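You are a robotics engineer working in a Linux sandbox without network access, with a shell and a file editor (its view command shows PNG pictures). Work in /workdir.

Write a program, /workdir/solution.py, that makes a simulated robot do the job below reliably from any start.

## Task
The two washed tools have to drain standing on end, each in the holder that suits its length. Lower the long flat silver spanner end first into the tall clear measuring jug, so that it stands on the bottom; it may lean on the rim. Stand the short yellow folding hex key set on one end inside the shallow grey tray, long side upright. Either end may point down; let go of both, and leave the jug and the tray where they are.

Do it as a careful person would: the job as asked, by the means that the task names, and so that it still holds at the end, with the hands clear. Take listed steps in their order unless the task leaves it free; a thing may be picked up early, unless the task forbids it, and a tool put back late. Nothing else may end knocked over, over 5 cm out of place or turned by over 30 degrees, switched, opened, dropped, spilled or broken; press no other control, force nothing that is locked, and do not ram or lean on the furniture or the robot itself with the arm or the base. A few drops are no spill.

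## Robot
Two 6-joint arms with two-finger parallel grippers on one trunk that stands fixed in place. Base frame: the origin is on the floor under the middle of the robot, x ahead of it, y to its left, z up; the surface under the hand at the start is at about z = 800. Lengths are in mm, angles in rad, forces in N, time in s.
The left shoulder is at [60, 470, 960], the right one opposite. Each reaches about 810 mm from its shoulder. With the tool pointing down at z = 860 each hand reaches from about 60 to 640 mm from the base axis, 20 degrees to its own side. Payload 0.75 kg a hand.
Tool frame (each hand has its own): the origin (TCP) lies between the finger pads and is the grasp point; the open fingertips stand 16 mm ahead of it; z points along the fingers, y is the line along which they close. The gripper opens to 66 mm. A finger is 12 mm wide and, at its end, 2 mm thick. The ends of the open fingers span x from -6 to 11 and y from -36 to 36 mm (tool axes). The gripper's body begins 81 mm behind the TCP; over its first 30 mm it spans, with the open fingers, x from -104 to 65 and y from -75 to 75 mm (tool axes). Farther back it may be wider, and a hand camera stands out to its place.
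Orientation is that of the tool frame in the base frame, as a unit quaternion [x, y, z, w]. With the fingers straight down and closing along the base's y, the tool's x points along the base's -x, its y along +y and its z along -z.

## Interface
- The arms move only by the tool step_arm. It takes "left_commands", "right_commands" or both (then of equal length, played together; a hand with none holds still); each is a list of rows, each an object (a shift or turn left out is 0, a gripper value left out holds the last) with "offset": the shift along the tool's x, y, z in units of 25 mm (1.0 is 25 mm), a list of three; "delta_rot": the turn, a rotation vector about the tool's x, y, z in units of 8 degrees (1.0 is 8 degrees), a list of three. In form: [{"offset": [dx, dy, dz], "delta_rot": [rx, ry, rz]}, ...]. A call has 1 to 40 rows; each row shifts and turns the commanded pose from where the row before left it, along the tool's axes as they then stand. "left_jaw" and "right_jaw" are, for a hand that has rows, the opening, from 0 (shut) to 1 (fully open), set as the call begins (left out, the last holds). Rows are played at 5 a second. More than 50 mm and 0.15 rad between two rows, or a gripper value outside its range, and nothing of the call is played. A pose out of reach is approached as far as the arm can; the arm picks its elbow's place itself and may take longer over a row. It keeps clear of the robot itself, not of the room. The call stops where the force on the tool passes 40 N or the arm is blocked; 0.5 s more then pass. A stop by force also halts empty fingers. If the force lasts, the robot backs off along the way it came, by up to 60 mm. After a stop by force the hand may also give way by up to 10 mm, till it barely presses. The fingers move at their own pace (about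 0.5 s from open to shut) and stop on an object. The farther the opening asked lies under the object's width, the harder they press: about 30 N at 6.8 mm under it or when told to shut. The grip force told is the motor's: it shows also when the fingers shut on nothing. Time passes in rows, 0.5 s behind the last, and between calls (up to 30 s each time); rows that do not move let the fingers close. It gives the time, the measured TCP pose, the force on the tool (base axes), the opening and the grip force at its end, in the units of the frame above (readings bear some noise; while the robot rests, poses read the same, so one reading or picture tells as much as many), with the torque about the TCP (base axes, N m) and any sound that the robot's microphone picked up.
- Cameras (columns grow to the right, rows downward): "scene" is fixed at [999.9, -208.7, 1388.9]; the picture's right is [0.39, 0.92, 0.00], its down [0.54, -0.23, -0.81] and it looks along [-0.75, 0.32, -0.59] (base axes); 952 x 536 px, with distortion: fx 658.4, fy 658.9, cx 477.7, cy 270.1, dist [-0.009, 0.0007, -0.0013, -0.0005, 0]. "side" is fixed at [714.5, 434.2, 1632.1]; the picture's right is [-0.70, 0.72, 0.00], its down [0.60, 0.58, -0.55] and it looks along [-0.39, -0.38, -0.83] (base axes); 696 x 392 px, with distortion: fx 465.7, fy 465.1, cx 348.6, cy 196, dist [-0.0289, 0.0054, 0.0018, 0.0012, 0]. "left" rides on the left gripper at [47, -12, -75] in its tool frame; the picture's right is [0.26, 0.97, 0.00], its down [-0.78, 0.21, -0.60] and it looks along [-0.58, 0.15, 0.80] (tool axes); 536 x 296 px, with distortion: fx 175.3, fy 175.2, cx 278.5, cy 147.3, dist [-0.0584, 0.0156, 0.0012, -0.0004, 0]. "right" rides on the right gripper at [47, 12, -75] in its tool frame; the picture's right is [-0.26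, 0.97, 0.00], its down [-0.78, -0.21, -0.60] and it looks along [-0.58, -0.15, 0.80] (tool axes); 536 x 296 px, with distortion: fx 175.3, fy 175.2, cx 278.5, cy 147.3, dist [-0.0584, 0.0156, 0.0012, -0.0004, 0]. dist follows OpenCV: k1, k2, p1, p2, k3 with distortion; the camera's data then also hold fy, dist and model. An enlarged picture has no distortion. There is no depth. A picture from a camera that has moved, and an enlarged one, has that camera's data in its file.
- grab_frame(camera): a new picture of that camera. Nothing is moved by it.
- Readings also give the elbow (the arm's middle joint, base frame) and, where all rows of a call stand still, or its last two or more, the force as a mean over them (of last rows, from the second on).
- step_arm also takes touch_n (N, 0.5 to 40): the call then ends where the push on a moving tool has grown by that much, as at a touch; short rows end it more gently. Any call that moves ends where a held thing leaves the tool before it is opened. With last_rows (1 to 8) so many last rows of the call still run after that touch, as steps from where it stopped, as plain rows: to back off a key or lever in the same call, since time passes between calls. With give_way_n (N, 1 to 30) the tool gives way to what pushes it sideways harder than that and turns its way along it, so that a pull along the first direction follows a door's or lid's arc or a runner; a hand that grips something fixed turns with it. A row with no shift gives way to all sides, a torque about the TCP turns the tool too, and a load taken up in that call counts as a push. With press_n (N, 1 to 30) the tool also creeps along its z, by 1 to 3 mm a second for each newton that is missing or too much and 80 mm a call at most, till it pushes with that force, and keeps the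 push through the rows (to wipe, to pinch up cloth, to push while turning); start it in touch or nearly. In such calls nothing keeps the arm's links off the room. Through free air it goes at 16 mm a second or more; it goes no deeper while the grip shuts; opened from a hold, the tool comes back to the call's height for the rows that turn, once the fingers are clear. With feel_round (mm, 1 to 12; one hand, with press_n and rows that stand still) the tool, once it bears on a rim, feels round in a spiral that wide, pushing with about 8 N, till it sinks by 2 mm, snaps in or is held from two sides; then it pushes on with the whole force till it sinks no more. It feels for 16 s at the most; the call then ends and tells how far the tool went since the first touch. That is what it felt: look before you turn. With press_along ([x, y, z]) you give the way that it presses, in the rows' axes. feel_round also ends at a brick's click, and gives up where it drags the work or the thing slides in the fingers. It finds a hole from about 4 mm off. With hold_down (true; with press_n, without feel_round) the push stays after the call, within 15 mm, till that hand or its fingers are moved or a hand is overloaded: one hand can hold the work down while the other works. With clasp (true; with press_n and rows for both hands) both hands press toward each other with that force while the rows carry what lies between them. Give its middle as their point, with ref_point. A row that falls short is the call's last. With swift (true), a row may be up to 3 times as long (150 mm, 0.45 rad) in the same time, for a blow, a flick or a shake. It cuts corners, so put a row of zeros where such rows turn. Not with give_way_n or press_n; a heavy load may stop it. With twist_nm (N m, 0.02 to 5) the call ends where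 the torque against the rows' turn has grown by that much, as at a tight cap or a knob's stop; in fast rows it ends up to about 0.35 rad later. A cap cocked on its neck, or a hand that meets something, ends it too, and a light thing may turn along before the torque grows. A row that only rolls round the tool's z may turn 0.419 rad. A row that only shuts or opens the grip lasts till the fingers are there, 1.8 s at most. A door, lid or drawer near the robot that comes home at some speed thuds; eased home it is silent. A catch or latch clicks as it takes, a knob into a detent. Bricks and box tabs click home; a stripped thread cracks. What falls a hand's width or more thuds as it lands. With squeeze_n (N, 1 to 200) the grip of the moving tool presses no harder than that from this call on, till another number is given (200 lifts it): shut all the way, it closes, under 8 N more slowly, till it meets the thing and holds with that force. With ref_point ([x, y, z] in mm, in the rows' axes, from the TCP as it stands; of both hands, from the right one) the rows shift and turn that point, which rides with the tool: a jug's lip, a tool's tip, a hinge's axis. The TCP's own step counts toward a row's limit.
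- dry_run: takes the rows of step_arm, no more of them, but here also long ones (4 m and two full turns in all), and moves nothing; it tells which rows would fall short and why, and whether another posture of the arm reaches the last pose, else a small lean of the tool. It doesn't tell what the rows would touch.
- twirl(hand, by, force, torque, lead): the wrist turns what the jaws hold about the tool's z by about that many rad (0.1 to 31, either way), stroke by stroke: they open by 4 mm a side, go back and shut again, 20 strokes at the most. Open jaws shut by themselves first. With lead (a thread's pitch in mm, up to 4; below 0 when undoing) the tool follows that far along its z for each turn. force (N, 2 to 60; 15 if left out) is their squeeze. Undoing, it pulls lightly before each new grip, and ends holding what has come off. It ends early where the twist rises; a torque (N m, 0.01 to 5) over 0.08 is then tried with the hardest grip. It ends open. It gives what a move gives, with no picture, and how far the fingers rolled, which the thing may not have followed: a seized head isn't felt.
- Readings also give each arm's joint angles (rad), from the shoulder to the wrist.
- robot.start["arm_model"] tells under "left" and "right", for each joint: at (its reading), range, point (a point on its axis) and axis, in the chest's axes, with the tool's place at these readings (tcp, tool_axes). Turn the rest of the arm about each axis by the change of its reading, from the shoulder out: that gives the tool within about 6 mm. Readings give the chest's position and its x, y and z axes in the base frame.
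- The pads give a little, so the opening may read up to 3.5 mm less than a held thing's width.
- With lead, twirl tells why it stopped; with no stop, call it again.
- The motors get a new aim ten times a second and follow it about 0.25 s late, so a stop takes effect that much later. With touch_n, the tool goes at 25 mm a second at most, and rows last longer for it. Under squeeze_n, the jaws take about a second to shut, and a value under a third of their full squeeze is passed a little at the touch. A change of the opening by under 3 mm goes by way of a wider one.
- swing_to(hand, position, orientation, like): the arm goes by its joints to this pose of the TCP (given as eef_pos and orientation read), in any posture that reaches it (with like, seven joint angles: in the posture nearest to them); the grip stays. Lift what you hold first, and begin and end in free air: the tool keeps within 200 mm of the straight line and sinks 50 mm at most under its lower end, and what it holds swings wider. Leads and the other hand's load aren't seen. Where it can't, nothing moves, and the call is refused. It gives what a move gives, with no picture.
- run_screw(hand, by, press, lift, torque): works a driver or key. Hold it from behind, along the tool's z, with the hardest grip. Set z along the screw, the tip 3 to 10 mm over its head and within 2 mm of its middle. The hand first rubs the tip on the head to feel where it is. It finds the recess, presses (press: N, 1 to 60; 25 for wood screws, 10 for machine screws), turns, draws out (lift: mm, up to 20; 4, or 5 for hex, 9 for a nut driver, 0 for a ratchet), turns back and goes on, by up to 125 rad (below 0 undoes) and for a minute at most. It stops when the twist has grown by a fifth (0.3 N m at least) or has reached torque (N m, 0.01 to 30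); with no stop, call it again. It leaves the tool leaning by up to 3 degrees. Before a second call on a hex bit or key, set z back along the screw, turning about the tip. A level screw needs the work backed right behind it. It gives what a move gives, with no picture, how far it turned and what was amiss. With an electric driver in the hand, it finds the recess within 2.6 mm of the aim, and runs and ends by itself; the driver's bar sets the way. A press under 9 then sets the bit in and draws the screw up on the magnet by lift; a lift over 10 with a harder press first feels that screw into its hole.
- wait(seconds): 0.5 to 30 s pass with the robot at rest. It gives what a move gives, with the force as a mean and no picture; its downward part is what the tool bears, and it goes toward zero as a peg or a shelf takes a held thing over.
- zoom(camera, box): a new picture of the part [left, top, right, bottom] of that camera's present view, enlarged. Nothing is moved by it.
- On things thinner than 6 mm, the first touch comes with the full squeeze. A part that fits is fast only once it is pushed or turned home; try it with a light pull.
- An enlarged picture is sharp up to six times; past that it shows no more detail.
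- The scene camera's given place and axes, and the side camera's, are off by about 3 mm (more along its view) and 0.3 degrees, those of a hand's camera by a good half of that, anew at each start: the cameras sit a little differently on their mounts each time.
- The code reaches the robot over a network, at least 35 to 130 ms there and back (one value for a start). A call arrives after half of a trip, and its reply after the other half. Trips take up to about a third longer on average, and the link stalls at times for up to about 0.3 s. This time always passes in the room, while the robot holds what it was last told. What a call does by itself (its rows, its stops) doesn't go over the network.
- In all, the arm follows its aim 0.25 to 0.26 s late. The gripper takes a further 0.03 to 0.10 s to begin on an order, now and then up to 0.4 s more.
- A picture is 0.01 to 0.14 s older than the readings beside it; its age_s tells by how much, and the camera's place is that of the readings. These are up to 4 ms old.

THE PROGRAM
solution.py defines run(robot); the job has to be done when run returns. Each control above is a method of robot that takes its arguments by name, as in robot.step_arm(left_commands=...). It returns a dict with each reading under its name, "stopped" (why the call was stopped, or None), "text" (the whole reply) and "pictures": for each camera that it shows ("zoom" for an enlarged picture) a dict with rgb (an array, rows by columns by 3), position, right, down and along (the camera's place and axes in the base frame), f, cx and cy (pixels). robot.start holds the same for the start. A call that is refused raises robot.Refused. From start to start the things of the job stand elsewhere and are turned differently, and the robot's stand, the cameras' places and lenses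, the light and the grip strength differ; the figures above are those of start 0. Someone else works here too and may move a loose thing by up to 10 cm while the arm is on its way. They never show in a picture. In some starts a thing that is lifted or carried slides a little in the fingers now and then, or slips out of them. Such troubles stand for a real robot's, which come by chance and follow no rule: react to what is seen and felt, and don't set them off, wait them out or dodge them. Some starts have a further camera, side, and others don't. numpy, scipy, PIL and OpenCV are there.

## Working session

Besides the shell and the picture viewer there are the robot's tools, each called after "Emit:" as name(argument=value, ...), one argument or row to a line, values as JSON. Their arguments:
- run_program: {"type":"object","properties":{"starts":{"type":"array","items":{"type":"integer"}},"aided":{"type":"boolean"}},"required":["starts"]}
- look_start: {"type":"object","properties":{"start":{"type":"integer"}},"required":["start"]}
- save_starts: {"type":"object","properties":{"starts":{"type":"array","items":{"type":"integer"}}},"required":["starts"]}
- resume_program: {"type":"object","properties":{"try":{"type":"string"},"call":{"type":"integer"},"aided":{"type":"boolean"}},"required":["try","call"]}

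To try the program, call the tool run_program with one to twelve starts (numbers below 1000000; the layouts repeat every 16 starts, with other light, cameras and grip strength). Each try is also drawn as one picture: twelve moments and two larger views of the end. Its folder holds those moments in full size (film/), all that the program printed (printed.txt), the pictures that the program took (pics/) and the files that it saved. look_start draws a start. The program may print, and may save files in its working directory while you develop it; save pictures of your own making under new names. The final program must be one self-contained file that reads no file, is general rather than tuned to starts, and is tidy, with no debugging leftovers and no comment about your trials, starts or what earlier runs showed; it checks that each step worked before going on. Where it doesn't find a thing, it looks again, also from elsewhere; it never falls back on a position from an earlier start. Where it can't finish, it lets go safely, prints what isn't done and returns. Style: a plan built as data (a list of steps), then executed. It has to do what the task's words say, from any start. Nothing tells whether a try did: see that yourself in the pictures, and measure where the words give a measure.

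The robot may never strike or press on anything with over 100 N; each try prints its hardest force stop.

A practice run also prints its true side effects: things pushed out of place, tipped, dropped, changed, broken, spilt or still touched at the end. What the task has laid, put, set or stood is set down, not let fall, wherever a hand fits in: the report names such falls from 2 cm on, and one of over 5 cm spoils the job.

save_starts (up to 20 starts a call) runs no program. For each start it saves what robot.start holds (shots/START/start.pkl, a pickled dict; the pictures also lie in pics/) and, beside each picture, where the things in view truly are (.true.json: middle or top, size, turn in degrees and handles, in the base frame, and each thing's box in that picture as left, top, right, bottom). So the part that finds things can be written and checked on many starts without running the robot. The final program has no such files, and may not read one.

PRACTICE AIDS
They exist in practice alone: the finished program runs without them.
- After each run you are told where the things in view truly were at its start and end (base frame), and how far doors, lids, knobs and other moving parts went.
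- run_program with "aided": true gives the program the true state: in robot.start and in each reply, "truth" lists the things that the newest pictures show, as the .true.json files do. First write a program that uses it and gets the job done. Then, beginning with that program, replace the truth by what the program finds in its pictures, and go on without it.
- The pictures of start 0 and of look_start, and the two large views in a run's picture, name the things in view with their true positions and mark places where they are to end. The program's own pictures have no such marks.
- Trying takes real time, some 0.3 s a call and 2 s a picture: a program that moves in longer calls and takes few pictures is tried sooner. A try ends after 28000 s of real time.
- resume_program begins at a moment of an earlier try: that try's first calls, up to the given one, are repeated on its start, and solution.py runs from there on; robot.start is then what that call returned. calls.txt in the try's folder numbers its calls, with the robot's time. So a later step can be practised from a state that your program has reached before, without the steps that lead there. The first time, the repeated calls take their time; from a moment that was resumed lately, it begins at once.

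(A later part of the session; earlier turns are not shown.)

```bash
cd /workdir; cat src/00*.py src/10_geometry.py src/20_arm.py src/30_shapes.py
```

```text
"""Stand the spanner in the measuring jug and the hex key set in the tray.

Each tool is gripped near one end with a slanted hand, upended in the air, and lowered into its
holder.  The arms' readings are some degrees off, so every approach is corrected by fitting the
things' outlines to pictures.  Lengths are in mm, angles in rad, poses are 4 x 4 matrices.
"""
import functools
import itertools
from collections import namedtuple

import cv2
import numpy as np
from scipy.spatial.transform import Rotation

BENCH_Z = 800.0
DEG = np.pi / 180
X, Y, Z = np.eye(3)
inv = np.linalg.inv


class Setback(Exception):
    """A step did not work out; the text says what was seen or felt."""


# ------------------------------------------------------------------------------------ geometry

def turn(axis, angle):
    return cv2.Rodrigues(np.asarray(axis, float) * angle)[0]


def pose(rotation=np.eye(3), position=(0, 0, 0)):
    result = np.eye(4)
    result[:3, :3], result[:3, 3] = rotation, position
    return result


def shifted(frame, shift):
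    return pose(frame[:3, :3], frame[:3, 3] + shift)


def placed(frame, points):
    return np.asarray(points, float) @ frame[:3, :3].T + frame[:3, 3]


def nudges(pivot, moves):
    """Rigid motions from rows of a shift and a rotation vector about the pivot."""
    moves = np.atleast_2d(moves)
    result = np.tile(np.eye(4), (len(moves), 1, 1))
    result[:, :3, :3] = Rotation.from_rotvec(moves[:, 3:]).as_matrix()
    result[:, :3, 3] = pivot + moves[:, :3] - result[:, :3, :3] @ pivot
    return result


def unit(vectors):
    return vectors / (np.linalg.norm(vectors, axis=-1, keepdims=True) + 1e-12)


def heading(angle):
    return np.stack([np.cos(angle), np.sin(angle), np.zeros_like(angle)], -1)


def rotation_between(a, b):
    return Rotation.from_matrix(a[:3, :3].T @ b[:3, :3]).as_rotvec()


def apart(a, b):
    """Distance and angle between two poses."""
    return np.linalg.norm(a[:3, 3] - b[:3, 3]), np.linalg.norm(rotation_between(a, b))


def straight(a, b, stride=20.0):
    """Poses along the straight way from a to b, both included."""
    distance, angle = apart(a, b)
    spin = rotation_between(a, b)
    return [pose(a[:3, :3] @ turn(spin, t), a[:3, 3] + t * (b[:3, 3] - a[:3, 3]))
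            for t in np.linspace(0, 1, int(max(distance / stride, angle / 0.08)) + 2)]


def box(xs, ys, zs):
    """The eight corners of a box; corner i has the upper x, y, z where bit 4, 2, 1 of i is set."""
    return np.array(list(itertools.product(xs, ys, zs)), float)


BOX_EDGES = [(i, i | bit) for bit in (4, 2, 1) for i in range(8) if not i & bit]


def along_edges(corners, spacing):
    """Points on the twelve edges of a box, which may be tapered or sheared."""
    return np.unique(np.concatenate([
        np.linspace(corners[i], corners[j], int(np.linalg.norm(corners[i] - corners[j]) / spacing) + 2)
        for i, j in BOX_EDGES]), axis=0)


# ---------------------------------------------------------------------------------------- arms

FULL_GAP = 66.0
FINGERTIP = np.array([0.0, 0.0, 11.0])
HAND_BLOCKS = [box((-25, 25), (-75, 75), (-108, -78)),
               box((37, 63), (-24, 24), (-97, -70)),
               box((-117, -60), (-27, 27), (-147, -95)),
               box((-60, 30), (-30, 30), (-145, -90)),
               box((-36, 36), (-36, 36), (-230, -145))]


def finger_blocks(gap):
    """The two wedge-shaped fingers in the tool frame."""
    blocks = []
    for side in (1, -1):
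        wedge = box((-28, 28), (4, 24), (-54, 0))
        wedge[1::2] = box((-6, 8), (0, 3), (15,))
        for block in (wedge, box((-28, 28), (4, 24), (-78, -54))):
            blocks.append((block + gap / 2 * Y) * (1, side, 1))
    return blocks


class Arm:
    """Shape and kinematics of one arm: waist, shoulder, elbow, forearm roll, pitch and roll."""

    def __init__(self, side, start):
        model = start["arm_model"][side]
        points = np.array(model["point"]) + start["chest position"]
        tcp = np.array(model["tcp"]) + start["chest position"]
        self.side = side
        self.mirror = 1 if side == "right" else -1
        self.shoulder = points[1]
        self.upper, self.fore, self.hand = np.linalg.norm(
            np.diff([points[1], points[3], points[5], tcp], axis=0), axis=1)
        upper = points[3] - points[1]
        outward = heading(self.mirror * model["at"][0])
        self.crank = np.arctan2(upper @ outward, upper[2]) - model["at"][1]
        self.limits = np.delete(model["range"], 2, axis=0)

    def frames(self, joints):
        """Poses of the upper arm, the forearm and the tool; each z runs along its link."""
        waist, shoulder, elbow, twist, pitch, roll = joints
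        base = turn(Z, self.mirror * waist)
        upper = pose(base @ turn(Y, shoulder + self.crank), self.shoulder)
        fore = pose(base @ turn(Y, shoulder + elbow), placed(upper, self.upper * Z))
        axes = fore[:3, :3] @ turn(Z, self.mirror * twist) @ turn(Y, pitch) @ turn(Z, self.mirror * roll)
        return upper, fore, pose(axes, placed(fore, self.fore * Z) + self.hand * axes[:, 2])

    def tool(self, joints):
        return self.frames(joints)[2]

    def solve(self, tool):
        """Joint angles for a tool pose, elbow up and wrist pitched down; None if out of reach."""
        wrist = placed(tool, -self.hand * Z) - self.shoulder
        reach = np.linalg.norm(wrist)
        if not 100 < reach < self.upper + self.fore - 1:
            return None
        slope = np.arctan2(np.hypot(wrist[0], wrist[1]), wrist[2])
        difference = self.upper ** 2 - self.fore ** 2
        upper = slope - np.arccos((reach ** 2 + difference) / (2 * self.upper * reach))
        fore = slope + np.arccos((reach ** 2 - difference) / (2 * self.fore * reach))
        waist = np.arctan2(wrist[1], wrist[0])
        rest = (turn(Z, waist) @ turn(Y, fore)).T @ tool[:3, :3]
        return np.array([self.mirror * waist, upper - self.crank, fore - upper + self.crank,
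                         self.mirror * np.arctan2(rest[1, 2], rest[0, 2]),
                         np.arccos(np.clip(rest[2, 2], -1, 1)),
                         self.mirror * np.arctan2(rest[2, 1], -rest[2, 0])])

    def slack(self, joints):
        """The least angle to a joint's limit, to the stretched elbow or to the straight wrist."""
        if joints is None:
            return -1.0
        return min((joints - self.limits[:, 0]).min(), (self.limits[:, 1] - joints).min(),
                   (joints[2] - self.crank - 0.1) / 2, joints[4] - 0.15)

    def sweep(self, first, last):
        """Joint angles from first to last, in steps that fit the rows of a move."""
        samples = [self.tool(joints) for joints in np.linspace(first, last, 9)]
        distance, angle = np.max([apart(a, b) for a, b in zip(samples, samples[1:])], axis=0) * 8
        return np.linspace(first, last, int(max(distance / 30, angle / 0.11)) + 2)

    def link_blocks(self, joints):
        upper, fore, _ = self.frames(joints)
        return [box((-75, 75), (-75, 75), (-125, 40)) + self.shoulder,
                placed(upper, box((-85, 30), (-40, 40), (0, self.upper))),
                placed(fore, box((-40, 40), (-45, 45), (-70, self.fore + 20)))]

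    def blocks(self, joints, tool, gap):
        """Boxes that cover the whole arm, in the base frame."""
        return self.link_blocks(joints) + [placed(tool, block) for block in HAND_BLOCKS + finger_blocks(gap)]


# -------------------------------------------------------------------------------------- shapes

# Points on a contour with its tangent and its outward side; the kind of edge that it shows in a
# picture, and the contrast that counts as a clear edge.
Contour = namedtuple("Contour", "points tangents outward kind contrast")


def segment(a, b, spacing):
    a, b = np.asarray(a, float), np.asarray(b, float)
    count = max(2, int(np.linalg.norm(b - a) / spacing))
    return a + np.outer((np.arange(count) + 0.5) / count, b - a), np.tile(unit(b - a), (count, 1))


def arc(centre, radius, first, last, count):
    angles = np.linspace(first, last, count)
    return centre + radius * heading(angles), heading(angles + np.pi / 2), heading(angles)


def contour(pieces, kind, contrast):
    return Contour(*(np.concatenate(part) for part in zip(*pieces)), kind, contrast)


def silhouette(corners, eye, spacing, inset=0.0):
    """Pieces of contour on those edges of an upright box that bound it as seen from the eye."""
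    centre = corners.mean(axis=0)
    pieces = []
    for i, j in BOX_EDGES:
        outward = np.sign((corners[i] + corners[j]) / 2 - centre)
        facing = (outward * (eye - corners[i]))[outward != 0] > 0
        if facing[0] != facing[1]:
            points, tangents = segment(corners[i], corners[j], spacing)
            pieces.append((points - inset * outward, tangents, np.tile(outward, (len(points), 1))))
    return pieces


def sight_crosses(corners, eye, points, until=np.inf):
    """Whether the line from the eye through each point meets an upright box."""
    ends = (corners[[0, -1], None] - eye) / (points - eye + 1e-9)
    enter, leave = ends.min(axis=0).max(axis=1), ends.max(axis=0).min(axis=1)
    return (enter < leave) & (enter < until)


def only(outline, keep):
    return Contour(*(part[keep] for part in outline[:3]), *outline[3:])


class Spanner:
    """x runs from the ring to the open jaws, z through the flat."""
    name = "spanner"
    half = np.array([112.5, 20.5, 6.0])
    rests = [pose(position=5.5 * Z)]
    yaws = np.arange(0, 360, 4) * DEG
    colour, body = "grey", np.linspace((-80, 0, 0), (80, 0, 0), 17)
    blocks = [box((-113, 70), (-15, 15), (-6, 6)), box((70, 113), (-21, 21), (-5, 5))]
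    width, opening, grip_offset, grip_depth = 18.0, 46.0, 56.0, 5.5
    ring, ring_radius, head, head_radius = np.array([-97.5, 0, 0]), 14.7, np.array([93.5, 0, 0]), 20.3
    shank = [(-80.0, 8.5), (36.0, 9.5), (57.0, 10.7), (71.0, 13.0)]

    def outline(self, eye, kind="warm", contrast=0.35):
        face = np.sign(eye[2]) * Z
        pieces = [arc(self.ring + 5.5 * face, self.ring_radius, 50 * DEG, 310 * DEG, 18)]
        for side in (1, -1):
            pieces.append(arc(self.head + 4 * face, self.head_radius, side * 50 * DEG, side * 130 * DEG, 7))
            for (x0, y0), (x1, y1) in zip(self.shank, self.shank[1:]):
                points, tangents = segment((x0, side * y0, 0), (x1, side * y1, 0), 7)
                pieces.append((points + 2 * face, tangents, np.tile(side * Y, (len(points), 1))))
        return [contour(pieces, kind, contrast)]


class HexKeySet:
    """Two yellow plates with the keys between them; x is the long side, y crosses the plates."""
    name = "hex key set"
    half = np.array([52.5, 18.0, 14.0])
    rests = [pose(position=14 * Z), pose(turn(X, 90 * DEG), 18 * Z)]
    yaws = np.arange(0, 180, 6) * DEG
    colour, body = "yellow", box(np.linspace(-36, 36, 5), (-16, 16), (-12, 12))
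    blocks = [box((-53, 53), (-18, 18), (-14, 14))]
    width, opening, grip_offset, grip_depth = 36.0, 56.0, 22.0, 7.0
    plates = [box((-52.5, 52.5), ys, (-14, 14)) for ys in ((-18, -13.5), (13.5, 18))]
    keys = box((-48, 48), (-13.5, 13.5), (-11, 11))

    def outline(self, eye):
        outlines = []
        for plate, other in (self.plates, self.plates[::-1]):
            edges = contour(silhouette(plate, eye, 4.5, inset=0.4), "warm", 0.25)
            hidden = sight_crosses(other, eye, edges.points) | sight_crosses(self.keys, eye, edges.points)
            outlines.append(only(edges, ~hidden)[:3])
        return [contour(outlines, "warm", 0.25)]


class Tray:
    """The origin lies on the bench under its middle; x is the long side."""
    name = "tray"
    half = np.array([77.5, 55.0, 45.0])
    rests = [pose()]
    yaws = np.arange(0, 180, 5) * DEG
    colour, body = "grey", box(np.linspace(-65, 65, 5), np.linspace(-42, 42, 4), (45,))
    blocks = [box(xs, ys, (0, 45)) for xs, ys in (((-78, 78), (-55, -50)), ((-78, 78), (50, 55)),
                                                  ((-78, -72), (-55, 55)), ((72, 78), (-55, 55)))]
    blocks.append(box((-76, 76), (-53, 53), (0, 4)))
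    floor = 4.0

    @staticmethod
    def sides(length, width, z):
        pieces = []
        for out, reach, run, span in ((X, length, Y, width), (Y, width, X, length)):
            for side in (out, -out):
                points, tangents = segment(-run * (span - 7), run * (span - 7), 8)
                pieces.append((points + side * reach + z * Z, tangents, np.tile(side, (len(points), 1))))
        return pieces

    def outline(self, eye):
        length, width, height = self.half
        outer = contour(self.sides(length, width, height), "warm", 0.2)
        inner = contour(self.sides(length - 4.5, width - 4.5, height), "any", 0.15)
        foot = contour(self.sides(length - 2.5, width - 2.5, 0.5), "warm", 0.2)
        return [outer, inner, only(foot, np.sum((eye - foot.points) * foot.outward, axis=1) > 60)]


class Jug:
    """The origin lies on the bench under the middle of its bottom; x points to the handle."""
    name = "jug"
    half = np.array([71.0, 60.0, 145.0])
    rests = [pose()]
    yaws = np.arange(0, 360, 20) * DEG
    colour, body = "any", np.zeros((1, 3))
    floor, height, rim, base = 4.0, 145.0, 59.3, 48.0
    blocks = [placed(pose(turn(Z, angle)), box((-59, 59), (-16, 16), (0, 145))) for angle in np.arange(0, 180, 30) * DEG]
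    blocks += [box((-72, 0), (-10, 10), (120, 145)), box((50, 104), (-11, 11), (25, 136))]

    def lip(self, angles):
        bulge = 11.5 * np.exp(-((angles % (2 * np.pi) - np.pi) / (19 * DEG)) ** 2)
        return (self.rim + bulge)[:, None] * heading(angles) + self.height * Z

    def outline(self, eye):
        angles = np.arange(0, 360, 6) * DEG
        rim = self.lip(angles), unit(self.lip(angles + 0.01) - self.lip(angles)), heading(angles)
        toward = np.arctan2(eye[1], eye[0])
        slope = (self.rim - self.base) / self.height
        spread = np.arccos(np.clip((self.base + slope * eye[2]) / np.hypot(eye[0], eye[1]), -1, 1))
        walls = [arc(Z, self.base, toward - 0.9 * spread, toward + 0.9 * spread, 14)]
        for out in heading(toward + np.array([spread, -spread])):
            points, tangents = segment(self.base * out, self.rim * out + self.height * Z, 9)
            walls.append((points, tangents, np.tile(out, (len(points), 1))))
        bottom = arc(self.floor * Z, self.base - 2, 0, 2 * np.pi, 24)
        return [contour([rim, bottom], "line", 0.04), contour(walls, "warm", 0.1)]


SPANNER, HEX_KEY_SET, TRAY, JUG = Spanner(), HexKeySet(), Tray(), Jug()

cat: 'src/00*.py': No such file or directory
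```

```bash
cd /workdir; cat src/40_vision.py src/50_planning.py
```

```text
# -------------------------------------------------------------------------------------- vision

def pick(image, pixels):
    """Values of an image at pixels given in an array of any shape; zero outside."""
    flat = np.nan_to_num(pixels, nan=-9).reshape(-1, 2).astype(np.float32)
    padded = np.zeros((-(-len(flat) // 1024), 1024, 2), np.float32)
    padded.reshape(-1, 2)[:len(flat)] = flat
    values = cv2.remap(image, padded, None, cv2.INTER_LINEAR)
    return values.reshape(-1, *image.shape[2:])[:len(flat)].reshape(pixels.shape[:-1] + image.shape[2:])


class View:
    """One picture with its camera; the blocks that stand in front of the bench are masked."""

    def __init__(self, picture, blocks=()):
        self.picture = picture
        self.eye = np.asarray(picture["position"], float)
        self.axes = np.array([picture["right"], picture["down"], picture["along"]], float)
        self.rgb = cv2.GaussianBlur(picture["rgb"].astype(np.float32), (0, 0), 0.6)
        red, green, blue = cv2.split(self.rgb)
        self.warmth = (red - blue) / (red + blue + 30)
        self.light = np.log((red + green + blue) / 3 + 30)
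        self.slopes = {}
        self.open = np.ones(red.shape, np.float32)
        for block in blocks:
            self.cover(block)

    def project(self, points):
        local = (points - self.eye) @ self.axes.T
        depth = np.where(local[..., 2] > 5, local[..., 2], np.nan)
        x, y = np.clip(local[..., 0] / depth, -4, 4), np.clip(local[..., 1] / depth, -4, 4)
        k1, k2, p1, p2 = self.picture.get("dist", (0, 0, 0, 0))[:4]
        r2 = x * x + y * y
        gain = 1 + r2 * (k1 + r2 * k2)
        u = x * gain + 2 * p1 * x * y + p2 * (r2 + 2 * x * x)
        v = y * gain + 2 * p2 * x * y + p1 * (r2 + 2 * y * y)
        return np.stack([self.picture["cx"] + self.picture["f"] * u,
                         self.picture["cy"] + self.picture.get("fy", self.picture["f"]) * v], -1)

    def cover(self, block):
        pixels = self.project(along_edges(block, 15))
        pixels = pixels[~np.isnan(pixels[:, 0])]
        if len(pixels) > 2:
            cv2.fillConvexPoly(self.open, cv2.convexHull(pixels.round().astype(np.int32)), 0)

    def sees(self, points):
        return pick(self.open, self.project(points)) > 0.99

    def scale(self, point):
        """Pixels to a millimetre at a point."""
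        return self.picture["f"] / max((point - self.eye) @ self.axes[2], 20)

    def colour(self, name):
        """How well each pixel suits a colour, from 0 to 1."""
        red, green, blue = cv2.split(self.rgb)
        if name == "yellow":
            value = ((np.minimum(red, green) - blue) / (red + blue + 30) - 0.12) / 0.1
        elif name == "grey":
            value = np.minimum(0.38 - abs(self.warmth + 0.03), 0.2 - self.warmth) / 0.15
        elif name == "bench":
            value = np.minimum((-self.warmth - 0.28) / 0.08, (blue - 60) / 20)
        else:
            value = np.ones_like(red)
        return np.clip(value, 0, 1)

    def edge(self, outline, pixels, normals, blur):
        """Strength of the outline's kind of edge across the normals; 1 is a clear edge."""
        if (outline.kind, blur) not in self.slopes:
            layers = {"warm": [self.warmth], "line": [self.light], "any": [self.warmth, self.light]}[outline.kind]
            orders = ((2, 0), (1, 1), (0, 2)) if outline.kind == "line" else ((1, 0), (0, 1))
            self.slopes[outline.kind, blur] = cv2.merge([
                cv2.Sobel(cv2.GaussianBlur(layer, (0, 0), blur), -1, *order)
                for layer in layers for order in orders]) * (blur + 0.5) * (blur if outline.kind == "line" else 0.31)
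        slopes = pick(self.slopes[outline.kind, blur], pixels)
        u, v = normals[..., 0], normals[..., 1]
        if outline.kind == "line":
            across = slopes[..., 0] * u * u + 2 * slopes[..., 1] * u * v + slopes[..., 2] * v * v
            strength = -across - abs(slopes[..., 0] + slopes[..., 2] - across)
            return np.nan_to_num(strength) / 4 / outline.contrast
        across = slopes[..., 0::2] * u[..., None] + slopes[..., 1::2] * v[..., None]
        lengthwise = slopes[..., 0::2] * v[..., None] - slopes[..., 1::2] * u[..., None]
        strength = -across[..., 0] if outline.kind == "warm" else np.linalg.norm(across, axis=-1)
        return np.nan_to_num(strength - np.linalg.norm(lengthwise, axis=-1)) / outline.contrast

    def trace(self, outline_of, frame):
        """The outlines of a thing at a pose: each with its points, pixels and outward normals."""
        for outline in outline_of(placed(inv(frame), self.eye)):
            points = placed(frame, outline.points)
            pixels = self.project(points)
            tangents = unit(self.project(placed(frame, outline.points + outline.tangents)) - pixels)
            normals = tangents[:, ::-1] * (1, -1)
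            outward = self.project(placed(frame, outline.points + outline.outward)) - pixels
            yield outline, points, pixels, normals * np.sign(np.sum(normals * outward, axis=1))[:, None]


# A fitted pose, the share of its outline that the pictures bear out, and the share in view.
Fit = namedtuple("Fit", "pose support seen")
UNSEEN_CREDIT = 0.3


def freedom(shift, spin):
    """Columns that span how far a pose may be off: shifts and turns along the base axes."""
    spread = np.concatenate([np.broadcast_to(shift, 3), np.broadcast_to(spin, 3)]).astype(float)
    return np.diag(spread)[:, spread > 0]


def agreement(views, outline_of, frame, motions, blur):
    """For each small motion of a thing, how well its outline then lies on edges."""
    scores = []
    for view in views:
        for outline, points, _, normals in view.trace(outline_of, frame):
            pixels = view.project(points @ motions[:, :3, :3].transpose(0, 2, 1) + motions[:, None, :3, 3])
            strength = np.clip(view.edge(outline, pixels, normals, blur), 0, 1)
            scores.append(np.where(pick(view.open, pixels) > 0.99, strength, UNSEEN_CREDIT))
    return np.concatenate(scores, axis=1).mean(axis=1)


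def rate(views, outline_of, frame):
    strengths, total = [], 0
    for view in views:
        reach = np.linspace(-1, 1, 5)[:, None, None] * max(1.0, 0.7 * view.scale(frame[:3, 3]))
        for outline, points, pixels, normals in view.trace(outline_of, frame):
            strength = view.edge(outline, pixels + reach * normals, normals, 1.0).max(axis=0)
            strengths.append(np.clip(strength, 0, 1)[view.sees(points)])
            total += len(points)
    strengths = np.concatenate(strengths)
    return Fit(frame, strengths.sum() / max(len(strengths), 1), len(strengths) / max(total, 1))


def merit(fit):
    return fit.support * fit.seen + UNSEEN_CREDIT * (1 - fit.seen)


def snap(views, outline_of, guess, spread, pivot, offset, reaches):
    """Pull an outline onto the nearest edges; offset is the pose's departure in units of spread."""
    for reach in reaches:
        frame = nudges(pivot, spread @ offset)[0] @ guess
        probes = nudges(pivot, (offset + 0.01 * np.eye(len(offset))) @ spread.T) @ guess @ inv(frame)
        steps = np.arange(-reach, reach + 0.01, 0.25)
        rows, errors, weights = [], [], []
        for view in views:
            for outline, points, pixels, normals in view.trace(outline_of, frame):
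                strength = view.edge(outline, pixels + steps[:, None, None] * normals, normals, 1.0)
                peaks = (strength[1:-1] >= strength[:-2]) & (strength[1:-1] > strength[2:])
                clear = np.clip(strength[1:-1], 0, 2) * peaks
                best = np.argmax(clear * np.exp(-(steps[1:-1, None] / reach) ** 2), axis=0)
                moved = np.array([view.project(placed(probe, points)) for probe in probes])
                rows.append(np.nan_to_num(np.sum((moved - pixels) * normals, axis=2).T) / 0.01)
                errors.append(steps[1:-1][best])
                weights.append(np.minimum(clear[best, np.arange(len(best))], 1) ** 2 * view.sees(points))
        rows, errors, weights = (np.concatenate(part) for part in (rows, errors, weights))
        change = np.zeros(len(offset))
        for _ in range(4):
            trust = weights / (1 + ((errors - rows @ change) / (0.4 + reach / 6)) ** 2) / 2
            change = np.linalg.solve((rows.T * trust) @ rows + np.eye(len(offset)), (rows.T * trust) @ errors - offset)
        offset = offset + change
    return offset


def fit_pose(views, outline_of, guess, spread, pivot=None, trials=600):
    """The pose near a guess whose outline lies best on the pictures' edges."""
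    pivot = guess[:3, 3] if pivot is None else pivot
    random = np.random.default_rng(0)
    size = spread.shape[1]
    offsets = np.zeros((1, size))
    scale = min(view.scale(guess[:3, 3]) for view in views)
    for width, blur in ((1.2, 3.0), (0.5, 2.0), (0.2, 1.0)):
        offsets = offsets[random.integers(len(offsets), size=trials)] + width * random.normal(size=(trials, size))
        blur *= max(1, round(scale / 1.5))
        scores = agreement(views, outline_of, guess, nudges(pivot, offsets @ spread.T), blur)
        offsets = offsets[np.argsort(0.002 * np.sum(offsets ** 2, axis=1) - scores)[:trials // 50]]
    reaches = np.array([3, 3, 2, 1.5]) * max(1, scale / 1.2)
    offsets = [snap(views, outline_of, guess, spread, pivot, offset, reaches) for offset in offsets[:2]]
    return max((rate(views, outline_of, nudges(pivot, spread @ offset)[0] @ guess) for offset in offsets), key=merit)


CELL = 3.0
GRID = np.stack(np.meshgrid(np.arange(130, 760, CELL), np.arange(-620, 620, CELL), [BENCH_Z], indexing="ij"), -1)[:, :, 0]


def bench_area(views):
    """The cells of the grid that lie on the blue bench top."""
    blue = np.max([pick(view.colour("bench"), view.project(GRID)) for view in views], axis=0) > 0.5
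    blue = cv2.morphologyEx(blue.astype(np.uint8), cv2.MORPH_OPEN, np.ones((7, 7), np.uint8))
    count, labels, stats, _ = cv2.connectedComponentsWithStats(blue)
    area = np.zeros(blue.shape, np.uint8)
    large = [label for label in range(1, count) if stats[label, cv2.CC_STAT_AREA] > 3000]
    if large:
        cv2.fillConvexPoly(area, cv2.convexHull(cv2.findNonZero(np.isin(labels, large).astype(np.uint8))), 1)
    return area > 0


def likely_places(views, thing, rest, area, count):
    """Poses on the bench at which a thing's colour and its outline from above suit the pictures best."""
    margin = int(np.hypot(*thing.half[:2]) / CELL) + 2
    outlines = thing.outline(placed(inv(rest), (1, 1, 3000)))
    colours = [view.colour(thing.colour) for view in views]
    levels = functools.cache(lambda z: [view.project(GRID + z * Z) for view in views])
    slopes = functools.cache(lambda z: [[view.project(GRID + z * Z + axis) - pixels for axis in (X, Y)]
                                        for view, pixels in zip(views, levels(z))])

    @functools.cache
    def layer(index, z, sector=0):
        values = []
        for view, colour, pixels, (by_x, by_y) in zip(views, colours, levels(z), slopes(z)):
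            if index is None:
                value = pick(colour, pixels)
            else:
                tangents = by_y * np.cos(sector * 15 * DEG) - by_x * np.sin(sector * 15 * DEG)
                strength = view.edge(outlines[index], pixels, unit(tangents[..., ::-1] * (-1, 1)), 1.0)
                value = cv2.dilate(np.clip(strength, 0, 1).astype(np.float32), np.ones((3, 3)))
            values.append(np.where(pick(view.open, pixels) > 0.99, value, UNSEEN_CREDIT))
        return np.pad(np.mean(values, axis=0, dtype=np.float32), margin)

    def under(point, index, *sector):
        i, j = (point[:2] / CELL).round().astype(int) + margin
        return layer(index, 4 * round(point[2] / 4), *sector)[i:i + area.shape[0], j:j + area.shape[1]]

    scores = []
    for yaw in thing.yaws:
        frame = pose(turn(Z, yaw)) @ rest
        edges = [under(point, index, round(np.arctan2(out[1], out[0]) / (15 * DEG)) % 24)
                 for index, outline in enumerate(outlines)
                 for point, tangent, out in zip(placed(frame, outline.points), outline.tangents @ frame[:3, :3].T,
                                                outline.outward @ frame[:3, :3].T) if abs(tangent[2]) < 0.1]
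        filling = [under(point, None) for point in placed(frame, thing.body)]
        scores.append(sum(edges) / len(edges) * sum(filling) / len(filling))
    best, yaws = np.where(area, np.max(scores, axis=0), 0), thing.yaws[np.argmax(scores, axis=0)]
    places = []
    for _ in range(count):
        cell = np.unravel_index(best.argmax(), best.shape)
        if best[cell] > 0.08:
            places.append(pose(turn(Z, yaws[cell]), GRID[cell]) @ rest)
        best[np.linalg.norm(GRID - GRID[cell], axis=-1) < 20] = 0
    return places


# ------------------------------------------------------------------------------------ planning

CLUTTER_HEIGHT = 100.0
ROBOT_PLATE = box((-300, 190), (-605, 605), (780, 840))


def hull_of(thing, frame):
    """Boxes that cover a thing, in the base frame."""
    return [placed(frame, block) for block in thing.blocks]


def disc(radius):
    size = 2 * int(radius) + 1
    return cv2.getStructuringElement(cv2.MORPH_ELLIPSE, (size, size))


def clutter_heights(views, area, things):
    """How high whatever is neither bench nor a known thing may stand on each cell of the grid."""
    levels = GRID + np.arange(4, CLUTTER_HEIGHT, 8)[:, None, None, None] * Z
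    free, seen, framed = np.zeros((3,) + levels.shape[:-1], bool)
    for view in views:
        known = View(view.picture, [block for thing, frame in things.items() for block in hull_of(thing, frame)])
        shown = view.open * cv2.erode(known.open, disc(4))
        strange = cv2.morphologyEx((view.colour("bench") < 0.5) * shown, cv2.MORPH_OPEN, disc(1))
        pixels = view.project(levels)
        visible = pick(shown, pixels) > 0.99
        free |= visible & (pick(cv2.dilate(strange, disc(2)), pixels) < 0.5)
        seen |= visible
        framed |= pick(np.ones_like(shown), pixels) > 0.99
    filled = (seen & ~free) | ~framed
    inland = cv2.erode((area | ~framed[0]).astype(np.uint8), disc(7)) > 0
    footing = cv2.dilate((filled[0] & inland).astype(np.uint8), disc(5)) > 0
    return np.where(filled & footing, levels[..., 2] + 4, 0).max(axis=0)


def raise_heights(heights, blocks):
    """A height map that also covers some boxes."""
    heights = heights.copy()
    for block in blocks:
        cells = ((block[:, :2] - GRID[0, 0, :2]) / CELL).round().astype(np.int32)[:, ::-1]
        under = cv2.fillConvexPoly(np.zeros(heights.shape, np.uint8), cv2.convexHull(np.ascontiguousarray(cells)), 1)
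        heights = np.maximum(heights, under * block[:, 2].max())
    return heights


class Terrain:
    """A height map of obstacles that tells how far points are from them."""
    RADII = np.array([0, 3, 6, 9, 12, 18, 24, 30])

    def __init__(self, heights):
        self.tops = np.array([cv2.dilate(heights.astype(np.float32), disc(radius / CELL)) for radius in self.RADII])

    def clearance(self, points):
        cells = np.clip(((points[:, :2] - GRID[0, 0, :2]) / CELL).round(), 0, np.array(GRID.shape[:2]) - 1).astype(int)
        above = points[:, 2] - self.tops[:, cells[:, 0], cells[:, 1]]
        if above[0].min() < 0:
            return above[0].min() / 4
        return min(np.maximum(above, self.RADII[:, None]).min(), self.RADII[-1])


@functools.cache
def hand_points(gap):
    """Points on the fingers and on the rest of the hand, in the tool frame."""
    return [np.concatenate([along_edges(block, 16) for block in blocks]) for blocks in (finger_blocks(gap), HAND_BLOCKS)]


def crowding(clearance, wanted=20.0):
    """The cost of passing an obstacle this closely."""
    return (max(0.0, wanted - clearance) / 8) ** 2


def hidden_share(eye, points, blocks):
    """The share of points that some box hides from the eye."""
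    hidden = np.zeros(len(points), bool)
    for block in blocks:
        to_cube = inv((block[[4, 2, 1]] - block[0]).T).T
        hidden |= sight_crosses(box((0, 1), (0, 1), (0, 1)), (eye - block[0]) @ to_cube, (points - block[0]) @ to_cube, 1)
    return hidden.mean()


# How to take a tool and where to stand it.  grip is the hand's pose in the tool's frame, up the
# tool's axis that ends upright, and target the tool's pose in the holder's frame.
Way = namedtuple("Way", "arm grip up target cost")

SLANTS = np.array([15, 25, 33, 41]) * DEG
LEAN = 14 * DEG
HOVER = 25.0


def grips(tool, frame):
    """Slanted grips on a lying tool, with the hand's camera over the end that is to go up."""
    for end, slant in itertools.product((1, -1), SLANTS):
        along = unit(end * frame[:3, 0] * (1, 1, 0))
        x, z = along * np.cos(slant) - Z * np.sin(slant), -along * np.sin(slant) - Z * np.cos(slant)
        axes = np.column_stack([x, np.cross(z, x), z])
        hand = pose(axes, placed(frame, end * tool.grip_offset * X) - axes @ FINGERTIP)
        hand[2, 3] = frame[2, 3] - tool.grip_depth + 16 * np.cos(slant) + 11 * np.sin(slant)
        yield inv(frame) @ hand, end * X, slant


def targets(tool, holder, grip, up):
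    """Poses in the holder's frame at which the tool stands on its end, and what each costs."""
    back = unit(np.cross(up, np.cross(-grip[:3, 2], up)))
    for toward_hand in heading(np.arange(0, 360, 12) * DEG):
        if holder is JUG:
            stands = [(lean * 12 * toward_hand, lean * LEAN, 0.0) for lean in (1, -1)]
        else:
            stands = [(offset * X, 0.0, abs(offset) / 50) for offset in (-22, 0, 22)]
        for foot, lean, cost in stands:
            axes = (turn(np.cross(Z, toward_hand), lean) @ np.column_stack([Z, toward_hand, np.cross(Z, toward_hand)])
                    @ np.array([up, back, np.cross(up, back)]))
            yield pose(axes, foot + holder.floor * Z + tool.half[0] * axes @ up), cost


def viewpoint(hand):
    """Where the hand waits before a grip, so that its camera takes in the whole tool."""
    return hand @ pose(position=(22, 0, -65))


def hovering(hand, holder):
    return shifted(hand, (holder.half[2] - holder.floor + HOVER) * Z)


def withdrawn(hand):
    return hand @ pose(position=-60 * Z)


class Planner:
    """Chooses grips, stands and routes for one tool among what stands on the bench."""

    def __init__(self, tool, holder, things, clutter, scene):
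        self.tool, self.holder, self.things, self.scene = tool, holder, things, scene
        others = [block for thing, frame in things.items() if thing is not tool for block in hull_of(thing, frame)]
        self.heights = raise_heights(clutter, others + [ROBOT_PLATE])
        self.terrain = Terrain(self.heights)

    def pose_cost(self, arm, hand, gap, joints=None, load=None, terrain=None):
        """The cost of a hand's pose, with the points of its load given in the tool frame."""
        terrain = terrain or self.terrain
        joints = arm.solve(hand) if joints is None else joints
        slack = arm.slack(joints)
        if slack < 0.03:
            return np.inf
        fingers, body = (placed(hand, points) for points in hand_points(gap))
        cost = (crowding(min(terrain.clearance(body), body[:, 2].min() - BENCH_Z))
                + crowding(terrain.clearance(fingers), 12) + (max(0.0, 0.25 - slack) / 0.08) ** 2)
        if load is not None:
            points = placed(hand, load)
            cost += 2 * crowding(min(terrain.clearance(points), points[:, 2].min() - BENCH_Z))
        return cost

    def sight_cost(self, arm, hand, frame):
        """The cost of the scene camera not seeing a held tool well."""
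        points = placed(frame, np.linspace(-X, 0.99 * X, 9) * self.tool.half[0])
        blocks = arm.link_blocks(arm.solve(hand)) + [placed(hand, block) for block in HAND_BLOCKS]
        cost = 8 * hidden_share(self.scene.eye, points, blocks) + 4 * (1 - self.scene.sees(points).mean())
        if self.tool is SPANNER:
            cost += 8 * max(0.0, 0.45 - abs(unit(self.scene.eye - frame[:3, 3]) @ frame[:3, 2]))
        return cost

    def stands(self, arm, grip, up):
        """The ways to stand a tool that is held by this grip, the best first."""
        ways = []
        for target, cost in targets(self.tool, self.holder, grip, up):
            hand = self.things[self.holder] @ target @ grip
            above = hovering(hand, self.holder)
            for frame, gap in ((above, self.tool.width), (hand, FULL_GAP), (withdrawn(hand), FULL_GAP)):
                cost += self.pose_cost(arm, frame, gap) if cost < np.inf else 0
            if cost < np.inf:
                cost += sum(self.sight_cost(arm, frame, frame @ inv(grip)) for frame in (above, hand)) / 2
                ways.append(Way(arm, grip, up, target, cost))
        return sorted(ways, key=lambda way: way.cost)

    def load(self, grip):
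        return placed(inv(grip), np.concatenate([along_edges(block, 20) for block in self.tool.blocks]))

    def route(self, arm, first, last, gap, load=None, terrain=None):
        """The cheapest of some routes up, across and down between two hand poses, and its cost."""
        best = np.inf, None
        for rise, drop in sorted(itertools.product((0, 50, 110, 180, 260), (0, 50, 120, 200)), key=sum):
            cost = (rise + drop) / 150
            ends = shifted(first, rise * Z), shifted(last, drop * Z)
            joints = [arm.solve(end) for end in ends]
            if cost >= best[0] or min(map(arm.slack, joints)) < 0:
                continue
            across = [(arm.tool(angles), angles) for angles in arm.sweep(*joints)]
            cost += 2 * max(self.pose_cost(arm, hand, gap, angles, load, terrain) for hand, angles in across)
            cost += np.abs(joints[1] - joints[0]).sum() / 8
            if cost < best[0]:
                best = cost, straight(first, ends[0])[:-1] + [hand for hand, _ in across] + straight(ends[1], last)[1:]
        return best

    def choose(self, arms):
        """The best way to take the tool from where it lies to its holder."""
        frame = self.things[self.tool]
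        ways = []
        for arm, (grip, up, slant) in itertools.product(arms, grips(self.tool, frame)):
            hand = frame @ grip
            cost = self.pose_cost(arm, hand, self.tool.opening) + self.pose_cost(arm, viewpoint(hand), FULL_GAP)
            cost += abs(slant - 28 * DEG) / (20 * DEG)
            if cost < np.inf:
                ways += [way._replace(cost=way.cost + cost) for way in self.stands(arm, grip, up)[:3]]
        best = None
        for way in sorted(ways, key=lambda way: way.cost)[:12]:
            above = hovering(self.things[self.holder] @ way.target @ way.grip, self.holder)
            cost = way.cost + self.route(way.arm, frame @ way.grip, above, self.tool.width, self.load(way.grip))[0]
            if cost < (best.cost if best else np.inf):
                best = way._replace(cost=cost)
        if best is None:
            raise Setback(f"no arm can take the {self.tool.name} to the {self.holder.name}")
        return best
```

```bash
cd /workdir; cat src/60_rig.py src/70_steps.py dev/shim.py dev/lib.py dev/notes.py dev/kin.py
```

```text
# --------------------------------------------------------------------------------------- robot

def rows_of(poses):
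    """The rows of step_arm that lead through some poses."""
    return [{"offset": ((inv(a) @ b)[:3, 3] / 25).tolist(), "delta_rot": (rotation_between(a, b) / (8 * DEG)).tolist()}
            for a, b in zip(poses, poses[1:])]


class Rig:
    """The robot with its latest readings."""

    def __init__(self, robot):
        self.robot = robot
        self.reading = robot.start
        self.arms = [Arm(side, robot.start) for side in ("right", "left")]
        self.fixed = {name: View(robot.start["pictures"][name])
                      for name in ("scene", "side") if name in robot.start["pictures"]}

    def hand(self, arm):
        return pose(Rotation.from_quat(self.reading[f"{arm.side}_orientation"]).as_matrix(),
                    self.reading[f"{arm.side}_eef_pos"])

    def joints(self, arm):
        return np.delete(self.reading[f"{arm.side}_joint angles"], 2)

    def gap(self, arm):
        return self.reading[f"{arm.side}_finger_gap"]

    def blocks(self):
        return [block for arm in self.arms for block in arm.blocks(self.joints(arm), self.hand(arm), self.gap(arm))]

    def step(self, arm, rows, **options):
        """Play rows; returns why the arm stopped early, or None."""
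        for first in range(0, len(rows), 40):
            self.reading = self.robot.step_arm(**{f"{arm.side}_commands": rows[first:first + 40]}, **options)
            if self.reading["stopped"]:
                return self.reading["stopped"]
        return None

    def follow(self, arm, poses):
        stopped = self.step(arm, rows_of(poses))
        if stopped:
            raise Setback(f"the {arm.side} arm stopped: {stopped}")

    def move(self, arm, goal, within=np.inf, stride=20.0):
        """Go straight to a pose, and make up for the soft joints until the reading is near it."""
        for _ in range(4):
            self.follow(arm, straight(self.hand(arm), goal, stride))
            distance, angle = apart(self.hand(arm), goal)
            if distance < within and angle < within * 0.6 * DEG:
                break

    def set_gap(self, arm, gap, **options):
        self.step(arm, [{}], **{f"{arm.side}_jaw": gap / FULL_GAP}, **options)

    def view(self, camera):
        return View(self.robot.grab_frame(camera=camera)["pictures"][camera], self.blocks())

    def close_up(self, camera, points, margin):
        """An enlarged picture of some points and what lies around them; None if they are out of view."""
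        whole = self.fixed[camera]
        size = np.array(whole.open.shape[::-1])
        pixels = whole.project(points)
        pad = margin * whole.scale(points.mean(axis=0))
        low, high = np.maximum(pixels.min(axis=0) - pad, 0), np.minimum(pixels.max(axis=0) + pad, size)
        if not np.all(high - low > 20):
            return None
        reply = self.robot.zoom(camera=camera, box=[int(value) for value in (*low, *high)])
        return View(reply["pictures"]["zoom"], self.blocks())

    def hand_view(self, arm):
        fingers = [placed(self.hand(arm), block) for block in finger_blocks(self.gap(arm))]
        return View(self.robot.grab_frame(camera=arm.side)["pictures"][arm.side], fingers)


# --------------------------------------------------------------------------------------- steps

def find(rig, views, area, thing):
    fits = [fit_pose(views, thing.outline, place, freedom((4, 4, 0), (0, 0, 4 * DEG)), trials=200)
            for rest in thing.rests for place in likely_places(views, thing, rest, area, 6)]
    best = max(fits, key=merit)
    return refine(rig, thing, best.pose)


def refine(rig, thing, frame):
    view = rig.close_up("scene", np.concatenate(hull_of(thing, frame)), 45 if thing is JUG else 20)
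    turns = np.arange(0, 360, 30) * DEG if thing is JUG else [0]
    fits = [fit_pose([view], thing.outline, frame @ pose(turn(Z, yaw)),
                     freedom((3, 3, 0), (0, 0, (12 if thing is JUG else 2) * DEG)), trials=200) for yaw in turns]
    best = max(fits, key=merit)
    print(thing.name, best.pose[:3, 3].round(1), round(np.degrees(np.arctan2(best.pose[1, 0], best.pose[0, 0])), 1), np.round(best[1:], 2))
    return best.pose


def park_joints(rig, arm):
    options = []
    for angle in np.array([90, 60, 30, 0, -30]) * DEG:
        hand = pose(turn(Z, arm.mirror * angle) @ turn(Y, np.pi), arm.shoulder + 250 * heading(arm.mirror * angle) + 130 * Z)
        joints = arm.solve(hand)
        area = box(np.linspace(230, 620, 10), np.linspace(-400, 450, 20), (BENCH_Z, BENCH_Z + 120))
        options.append((hidden_share(rig.fixed["scene"].eye, area, arm.blocks(joints, hand, FULL_GAP)) - 0.01 * angle, joints))
    return min(options, key=lambda option: option[0])[1]


def park(rig, arm):
    hand = rig.hand(arm)
    lifts = [shifted(hand, rise * Z) for rise in np.arange(0, 1090 - hand[2, 3], 10)]
    high = ([hand] + list(itertools.takewhile(lambda lifted: arm.slack(arm.solve(lifted)) > 0, lifts)))[-1]
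    rig.follow(arm, straight(hand, high)[:-1] + [arm.tool(joints) for joints in arm.sweep(arm.solve(high), park_joints(rig, arm))])


def show(tag, a, b):
    d = inv(a) @ b
    print("  ", tag, (b[:3, 3] - a[:3, 3]).round(1), "local", d[:3, 3].round(1), np.degrees(rotation_between(a, b)).round(1))


def run(robot):
    rig = Rig(robot)
    for arm in rig.arms:
        park(rig, arm)
    views = [rig.view(name) for name in rig.fixed]
    area = bench_area(views)
    things = {thing: find(rig, views[:1], area, thing) for thing in (SPANNER, JUG, HEX_KEY_SET, TRAY)}
    clutter = clutter_heights(views, area, things)
    for tool, holder in ((SPANNER, JUG), (HEX_KEY_SET, TRAY)):
      try:
        planner = Planner(tool, holder, things, clutter, rig.fixed["scene"])
        way = planner.choose(rig.arms)
        arm, grip = way.arm, way.grip
        frame = things[tool]
        print(tool.name, arm.side, way.up, "slant", np.degrees(np.arccos(-(frame @ grip)[2, 2])).round(), "cost", round(way.cost, 1))
        rig.follow(arm, planner.route(arm, rig.hand(arm), viewpoint(frame @ grip), FULL_GAP)[1])
        for stage in range(3):
            view = rig.hand_view(arm)
            fit = fit_pose([view], tool.outline, frame, freedom(10, 3.5 * DEG) * (1 if stage == 0 else 0.3), rig.hand(arm)[:3, 3], trials=2000)
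            note("hand", view, tool, frame, fit.pose)
            show(f"hand look {np.round(fit[1:], 2)}", frame, fit.pose)
            frame = fit.pose
            if stage == 0:
                rig.move(arm, frame @ grip @ pose(position=(8, 0, -25)), 2.0)
            elif stage == 1:
                rig.set_gap(arm, tool.opening)
                rig.move(arm, shifted(frame @ grip, 6 * Z), 1.5)
        goal = frame @ grip
        for k in range(5 if tool is SPANNER else 3):
            rig.follow(arm, [rig.hand(arm), shifted(rig.hand(arm), -2 * Z)])
            print("   down", (rig.hand(arm) - goal)[:3, 3].round(1), rig.reading[f"{arm.side}_force"])
        rig.set_gap(arm, 0)
        print("   gap", rig.gap(arm), rig.reading[f"{arm.side}_finger_force"], (rig.hand(arm) - goal)[:3, 3].round(1), rig.reading[f"{arm.side}_force"])
        note("closed", rig.hand_view(arm), tool, frame, frame)
        note("closed", rig.close_up("scene", np.concatenate(hull_of(tool, things[tool])), 30), tool, things[tool], things[tool])
        goal = things[holder] @ way.target
        rig.follow(arm, planner.route(arm, rig.hand(arm), shifted(hovering(goal @ grip, holder), 15 * Z), tool.width, planner.load(grip))[1])
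        print("   gap", rig.gap(arm), rig.reading[f"{arm.side}_force"])
        frame = rig.hand(arm) @ inv(grip)
        note("held", rig.hand_view(arm), tool, frame, frame)
        outline = tool.outline if tool is HEX_KEY_SET else functools.partial(tool.outline, kind="any", contrast=0.2)
        for stage, aim in enumerate((hovering(goal, holder), shifted(goal, 20 * Z), shifted(goal, 8 * Z))):
            frame = rig.hand(arm) @ inv(grip)
            view = rig.close_up("scene", np.concatenate(hull_of(tool, frame)), 40)
            fit = fit_pose([view], outline, frame, freedom(10, 4 * DEG) * (1 if stage == 0 else 0.3), rig.hand(arm)[:3, 3], trials=2000)
            note("held", view, tool, frame, fit.pose)
            show(f"scene look {np.round(fit[1:], 2)}", frame, fit.pose)
            if fit.support > 0.5:
                grip = inv(fit.pose) @ rig.hand(arm)
            rig.move(arm, aim @ grip, 2.0)
        for k in range(9):
            rig.follow(arm, [rig.hand(arm), shifted(rig.hand(arm), -2 * Z)])
            print("   down", (rig.hand(arm) - goal @ grip)[:3, 3].round(1), rig.reading[f"{arm.side}_force"])
        frame = rig.hand(arm) @ inv(grip)
        note("down", rig.close_up("scene", np.concatenate(hull_of(tool, frame)), 40), tool, frame, frame)
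        note("down", rig.hand_view(arm), tool, frame, frame)
        rig.follow(arm, [rig.hand(arm), shifted(rig.hand(arm), 4 * Z)])
        rig.set_gap(arm, FULL_GAP)
        rig.move(arm, withdrawn(rig.hand(arm)))
        things[tool] = goal
        park(rig, arm)
        note("end", rig.close_up("scene", np.concatenate(hull_of(tool, goal)), 40), tool, goal, goal)
      except Setback as e:
        print("SETBACK", e)
        return


# ---- development shim
import pickle as _pickle
_NOTES = []
def note(tag, view, thing, guess, fitted):
    if view is not None:
        _NOTES.append(dict(tag=tag, picture=view.picture, open=view.open > .5, thing=thing.name, guess=guess, fitted=fitted))
class _Spy:
    def __init__(s, robot):
        s._r = robot; s.start = robot.start; s.Refused = robot.Refused; s.log = []
    def __getattr__(s, name):
        def call(**k):
            r = getattr(s._r, name)(**k); s.log.append((name, k, r)); return r
        return call
_run = run
def run(robot):
    spy = _Spy(robot)
    try: _run(spy)
    finally: _pickle.dump(dict(start=robot.start, log=spy.log, notes=_NOTES), open('log.pkl', 'wb'))
import glob,sys,pickle,time
sys.path[:0]=['/workdir','/workdir/dev']
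from truth import truth,start
from mont import mont
for f in sorted(glob.glob('/workdir/src/*.py')): exec(compile(open(f).read(),f,'exec'))
np.set_printoptions(precision=2,suppress=True,linewidth=170)
def rpose(r,h): return pose(Rotation.from_quat(r[h+'_orientation']).as_matrix(),r[h+'_eef_pos'])
def rq(r,h): return np.delete(np.array(r[h+'_joint angles']),2)
def true_poses(t):
    o={}
    if 'spanner' in t: o[SPANNER]=pose(turn(Z,t['spanner']['yaw']*DEG),t['spanner']['centre'])
    if 'hex key set' in t: o[HEX_KEY_SET]=pose(turn(Z,t['hex key set']['yaw']*DEG),t['hex key set']['centre'])
    if 'clip tray' in t: o[TRAY]=pose(turn(Z,t['clip tray']['yaw']*DEG+np.pi/2),np.array(t['clip tray']['top'])-4*Z)
    if 'jug' in t: o[JUG]=pose(turn(Z,t['jug']['yaw']*DEG),np.array(t['jug']['top'])-4*Z)
    return o
def draw(view,items,k=1,shade=True):
    im=view.picture['rgb'].copy()
    if shade: im[view.open<.5]=im[view.open<.5]*.6+np.array([60,0,0])
    im=cv2.resize(im,None,fx=k,fy=k,interpolation=cv2.INTER_CUBIC)
    for fn,T,col in items:
        for o,P,px,n in view.trace(fn,T):
            for u in px:
                if np.isfinite(u).all(): cv2.circle(im,tuple(int(a) for a in np.round(((u+.5)*k-.5)*8)),9,col,-1,cv2.LINE_AA,3)
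    return im
def yaw_of(T): return np.degrees(np.arctan2(T[1,0],T[0,0]))
from lib import *
import os
TH={t.name:t for t in (SPANNER,HEX_KEY_SET,TRAY,JUG)}
def load(run):
    d=glob.glob(f'/workdir/runs/{int(run):03d}_*')[0]
    return pickle.load(open(d+'/log.pkl','rb'))
def nview(n):
    v=View(n['picture']);v.open=n['open'].astype(np.float32);return v
def nimg(n,W=536):
    v=nview(n);th=TH[n['thing']];k=W/v.open.shape[1]
    im=draw(v,[(th.outline,n['guess'],(255,255,0)),(th.outline,n['fitted'],(255,0,255))],k,shade=n['picture']['f']>400)
    cv2.putText(im,n['tag'],(4,14),0,.5,(255,255,255),1);return im
if __name__=='__main__':
    L=load(sys.argv[1]);N=L['notes']
    if len(sys.argv)>2 and sys.argv[2]!='all': N=[N[int(i)] for i in sys.argv[2].split(',')]
    W=int(sys.argv[3]) if len(sys.argv)>3 else 480
    mont([nimg(n,W) for n in N],'/workdir/pics/a.png',max(1,1920//W))
import numpy as np, pickle
from scipy.spatial.transform import Rotation as Rot
def rx(a): c,s=np.cos(a),np.sin(a); return np.array([[1,0,0],[0,c,-s],[0,s,c]])
def ry(a): c,s=np.cos(a),np.sin(a); return np.array([[c,0,s],[0,1,0],[-s,0,c]])
def rz(a): c,s=np.cos(a),np.sin(a); return np.array([[c,-s,0],[s,c,0],[0,0,1]])
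def pose(R=np.eye(3),p=(0,0,0)):
    T=np.eye(4);T[:3,:3]=R;T[:3,3]=p;return T
inv=np.linalg.inv
def rpose(r,h): return pose(Rot.from_quat(r[h+'_orientation']).as_matrix(),r[h+'_eef_pos'])
def rq(r,h): return np.delete(np.array(r[h+'_joint angles']),2)
L1,L2,L3,OFF=305.9,300.,199.7,0.1974
LIM=np.array([[-3.054,3.054],[-1.815,1.2217],[.035,3.1],[-3.054,3.054],[-1.83,2.199],[-3.054,3.054]])
def fk(q,h):
    s=1 if h=='right' else -1
    S=np.array([60,-470*s,960.]);B=rz(s*q[0])
    E=S+B@ry(q[1]+OFF)[:,2]*L1;F=B@ry(q[1]+q[2]);W=E+F[:,2]*L2
    R=F@rz(s*q[3])@ry(q[4])@rz(s*q[5])
    return pose(R,W+R[:,2]*L3)
def ik(T,h):
    s=1 if h=='right' else -1
    d=T[:3,3]-T[:3,2]*L3-[60,-470*s,960.]
    D=np.linalg.norm(d)
    if D>L1+L2-1: return None
    el=np.arctan2(np.hypot(d[0],d[1]),d[2])
    a=el-np.arccos((L1**2+D**2-L2**2)/(2*L1*D));b=el+np.arccos((L2**2+D**2-L1**2)/(2*L2*D))
    az=np.arctan2(d[1],d[0]);M=(rz(az)@ry(b)).T@T[:3,:3]
    return np.array([s*az,a-OFF,b-a+OFF,s*np.arctan2(M[1,2],M[0,2]),np.arccos(M[2,2]),s*np.arctan2(M[2,1],-M[2,0])])
def rows(poses):
    out=[]
    for A,B in zip(poses,poses[1:]):
        D=inv(A)@B
        out.append({'offset':(D[:3,3]/25).tolist(),'delta_rot':(Rot.from_matrix(D[:3,:3]).as_rotvec()/np.radians(8)).tolist()})
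    return out
def gap(A,B):
    D=inv(A)@B; return np.linalg.norm(D[:3,3]),Rot.from_matrix(D[:3,:3]).magnitude()
def line(A,B,mm=25,rad=.1):
    d,a=gap(A,B);n=int(max(d/mm,a/rad))+1
    w=Rot.from_matrix(A[:3,:3].T@B[:3,:3]).as_rotvec()
    return [pose(A[:3,:3]@Rot.from_rotvec(w*t).as_matrix(),A[:3,3]*(1-t)+B[:3,3]*t) for t in np.linspace(0,1,n+1)]
class Bot:
    def __init__(s,robot): s.robot=robot;s.r=robot.start;s.log=[]
    def play(s,h,poses,**k):
        R=rows(poses)
        for i in range(0,len(R),40):
            s.r=s.robot.step_arm(**{h+'_commands':R[i:i+40]},**k)
            if s.r['stopped']: print('STOP',s.r['stopped']);break
        return s.r
    def T(s,h): return rpose(s.r,h)
    def move(s,h,B,n=2,mm=25,**k):
        for i in range(n):
            s.play(h,line(s.T(h),B,mm),**k)
            if s.r['stopped']:break
    def jmove(s,h,q1,**k):
        q0=rq(s.r,h)
        n=2
        while True:
            P=[fk(q0+(q1-q0)*t,h) for t in np.linspace(0,1,n+1)]
            g=np.array([gap(a,b) for a,b in zip(P,P[1:])]).max(0)
            if g[0]<35 and g[1]<.12:break
            n+=1
        return s.play(h,P,**k)
    def pic(s,tag,cam,box=None):
        r=s.robot.grab_frame(camera=cam) if box is None else s.robot.zoom(camera=cam,box=box)
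        p=list(r['pictures'].values())[0]
        s.log.append(dict(tag=tag,cam=cam,pic=p,read={k:v for k,v in s.r.items() if k not in('pictures','truth','text','arm_model')},truth=r.get('truth')));return p
    def zoom_at(s,tag,cam,P,rad):
        c=s.robot.start['pictures'][cam];d=np.array(P)-c['position'];z=d@c['along']
        u=np.array([c['cx']+c['f']*(d@c['right'])/z,c['cy']+c['f']*(d@c['down'])/z]);w=c['f']*rad/z
        H,W=c['rgb'].shape[:2]
        try: return s.pic(tag,cam,[int(max(0,u[0]-w)),int(max(0,u[1]-w)),int(min(W,u[0]+w)),int(min(H,u[1]+w))])
        except s.robot.Refused as e: print(e)
    def save(s): pickle.dump(s.log,open('log.pkl','wb'))
```

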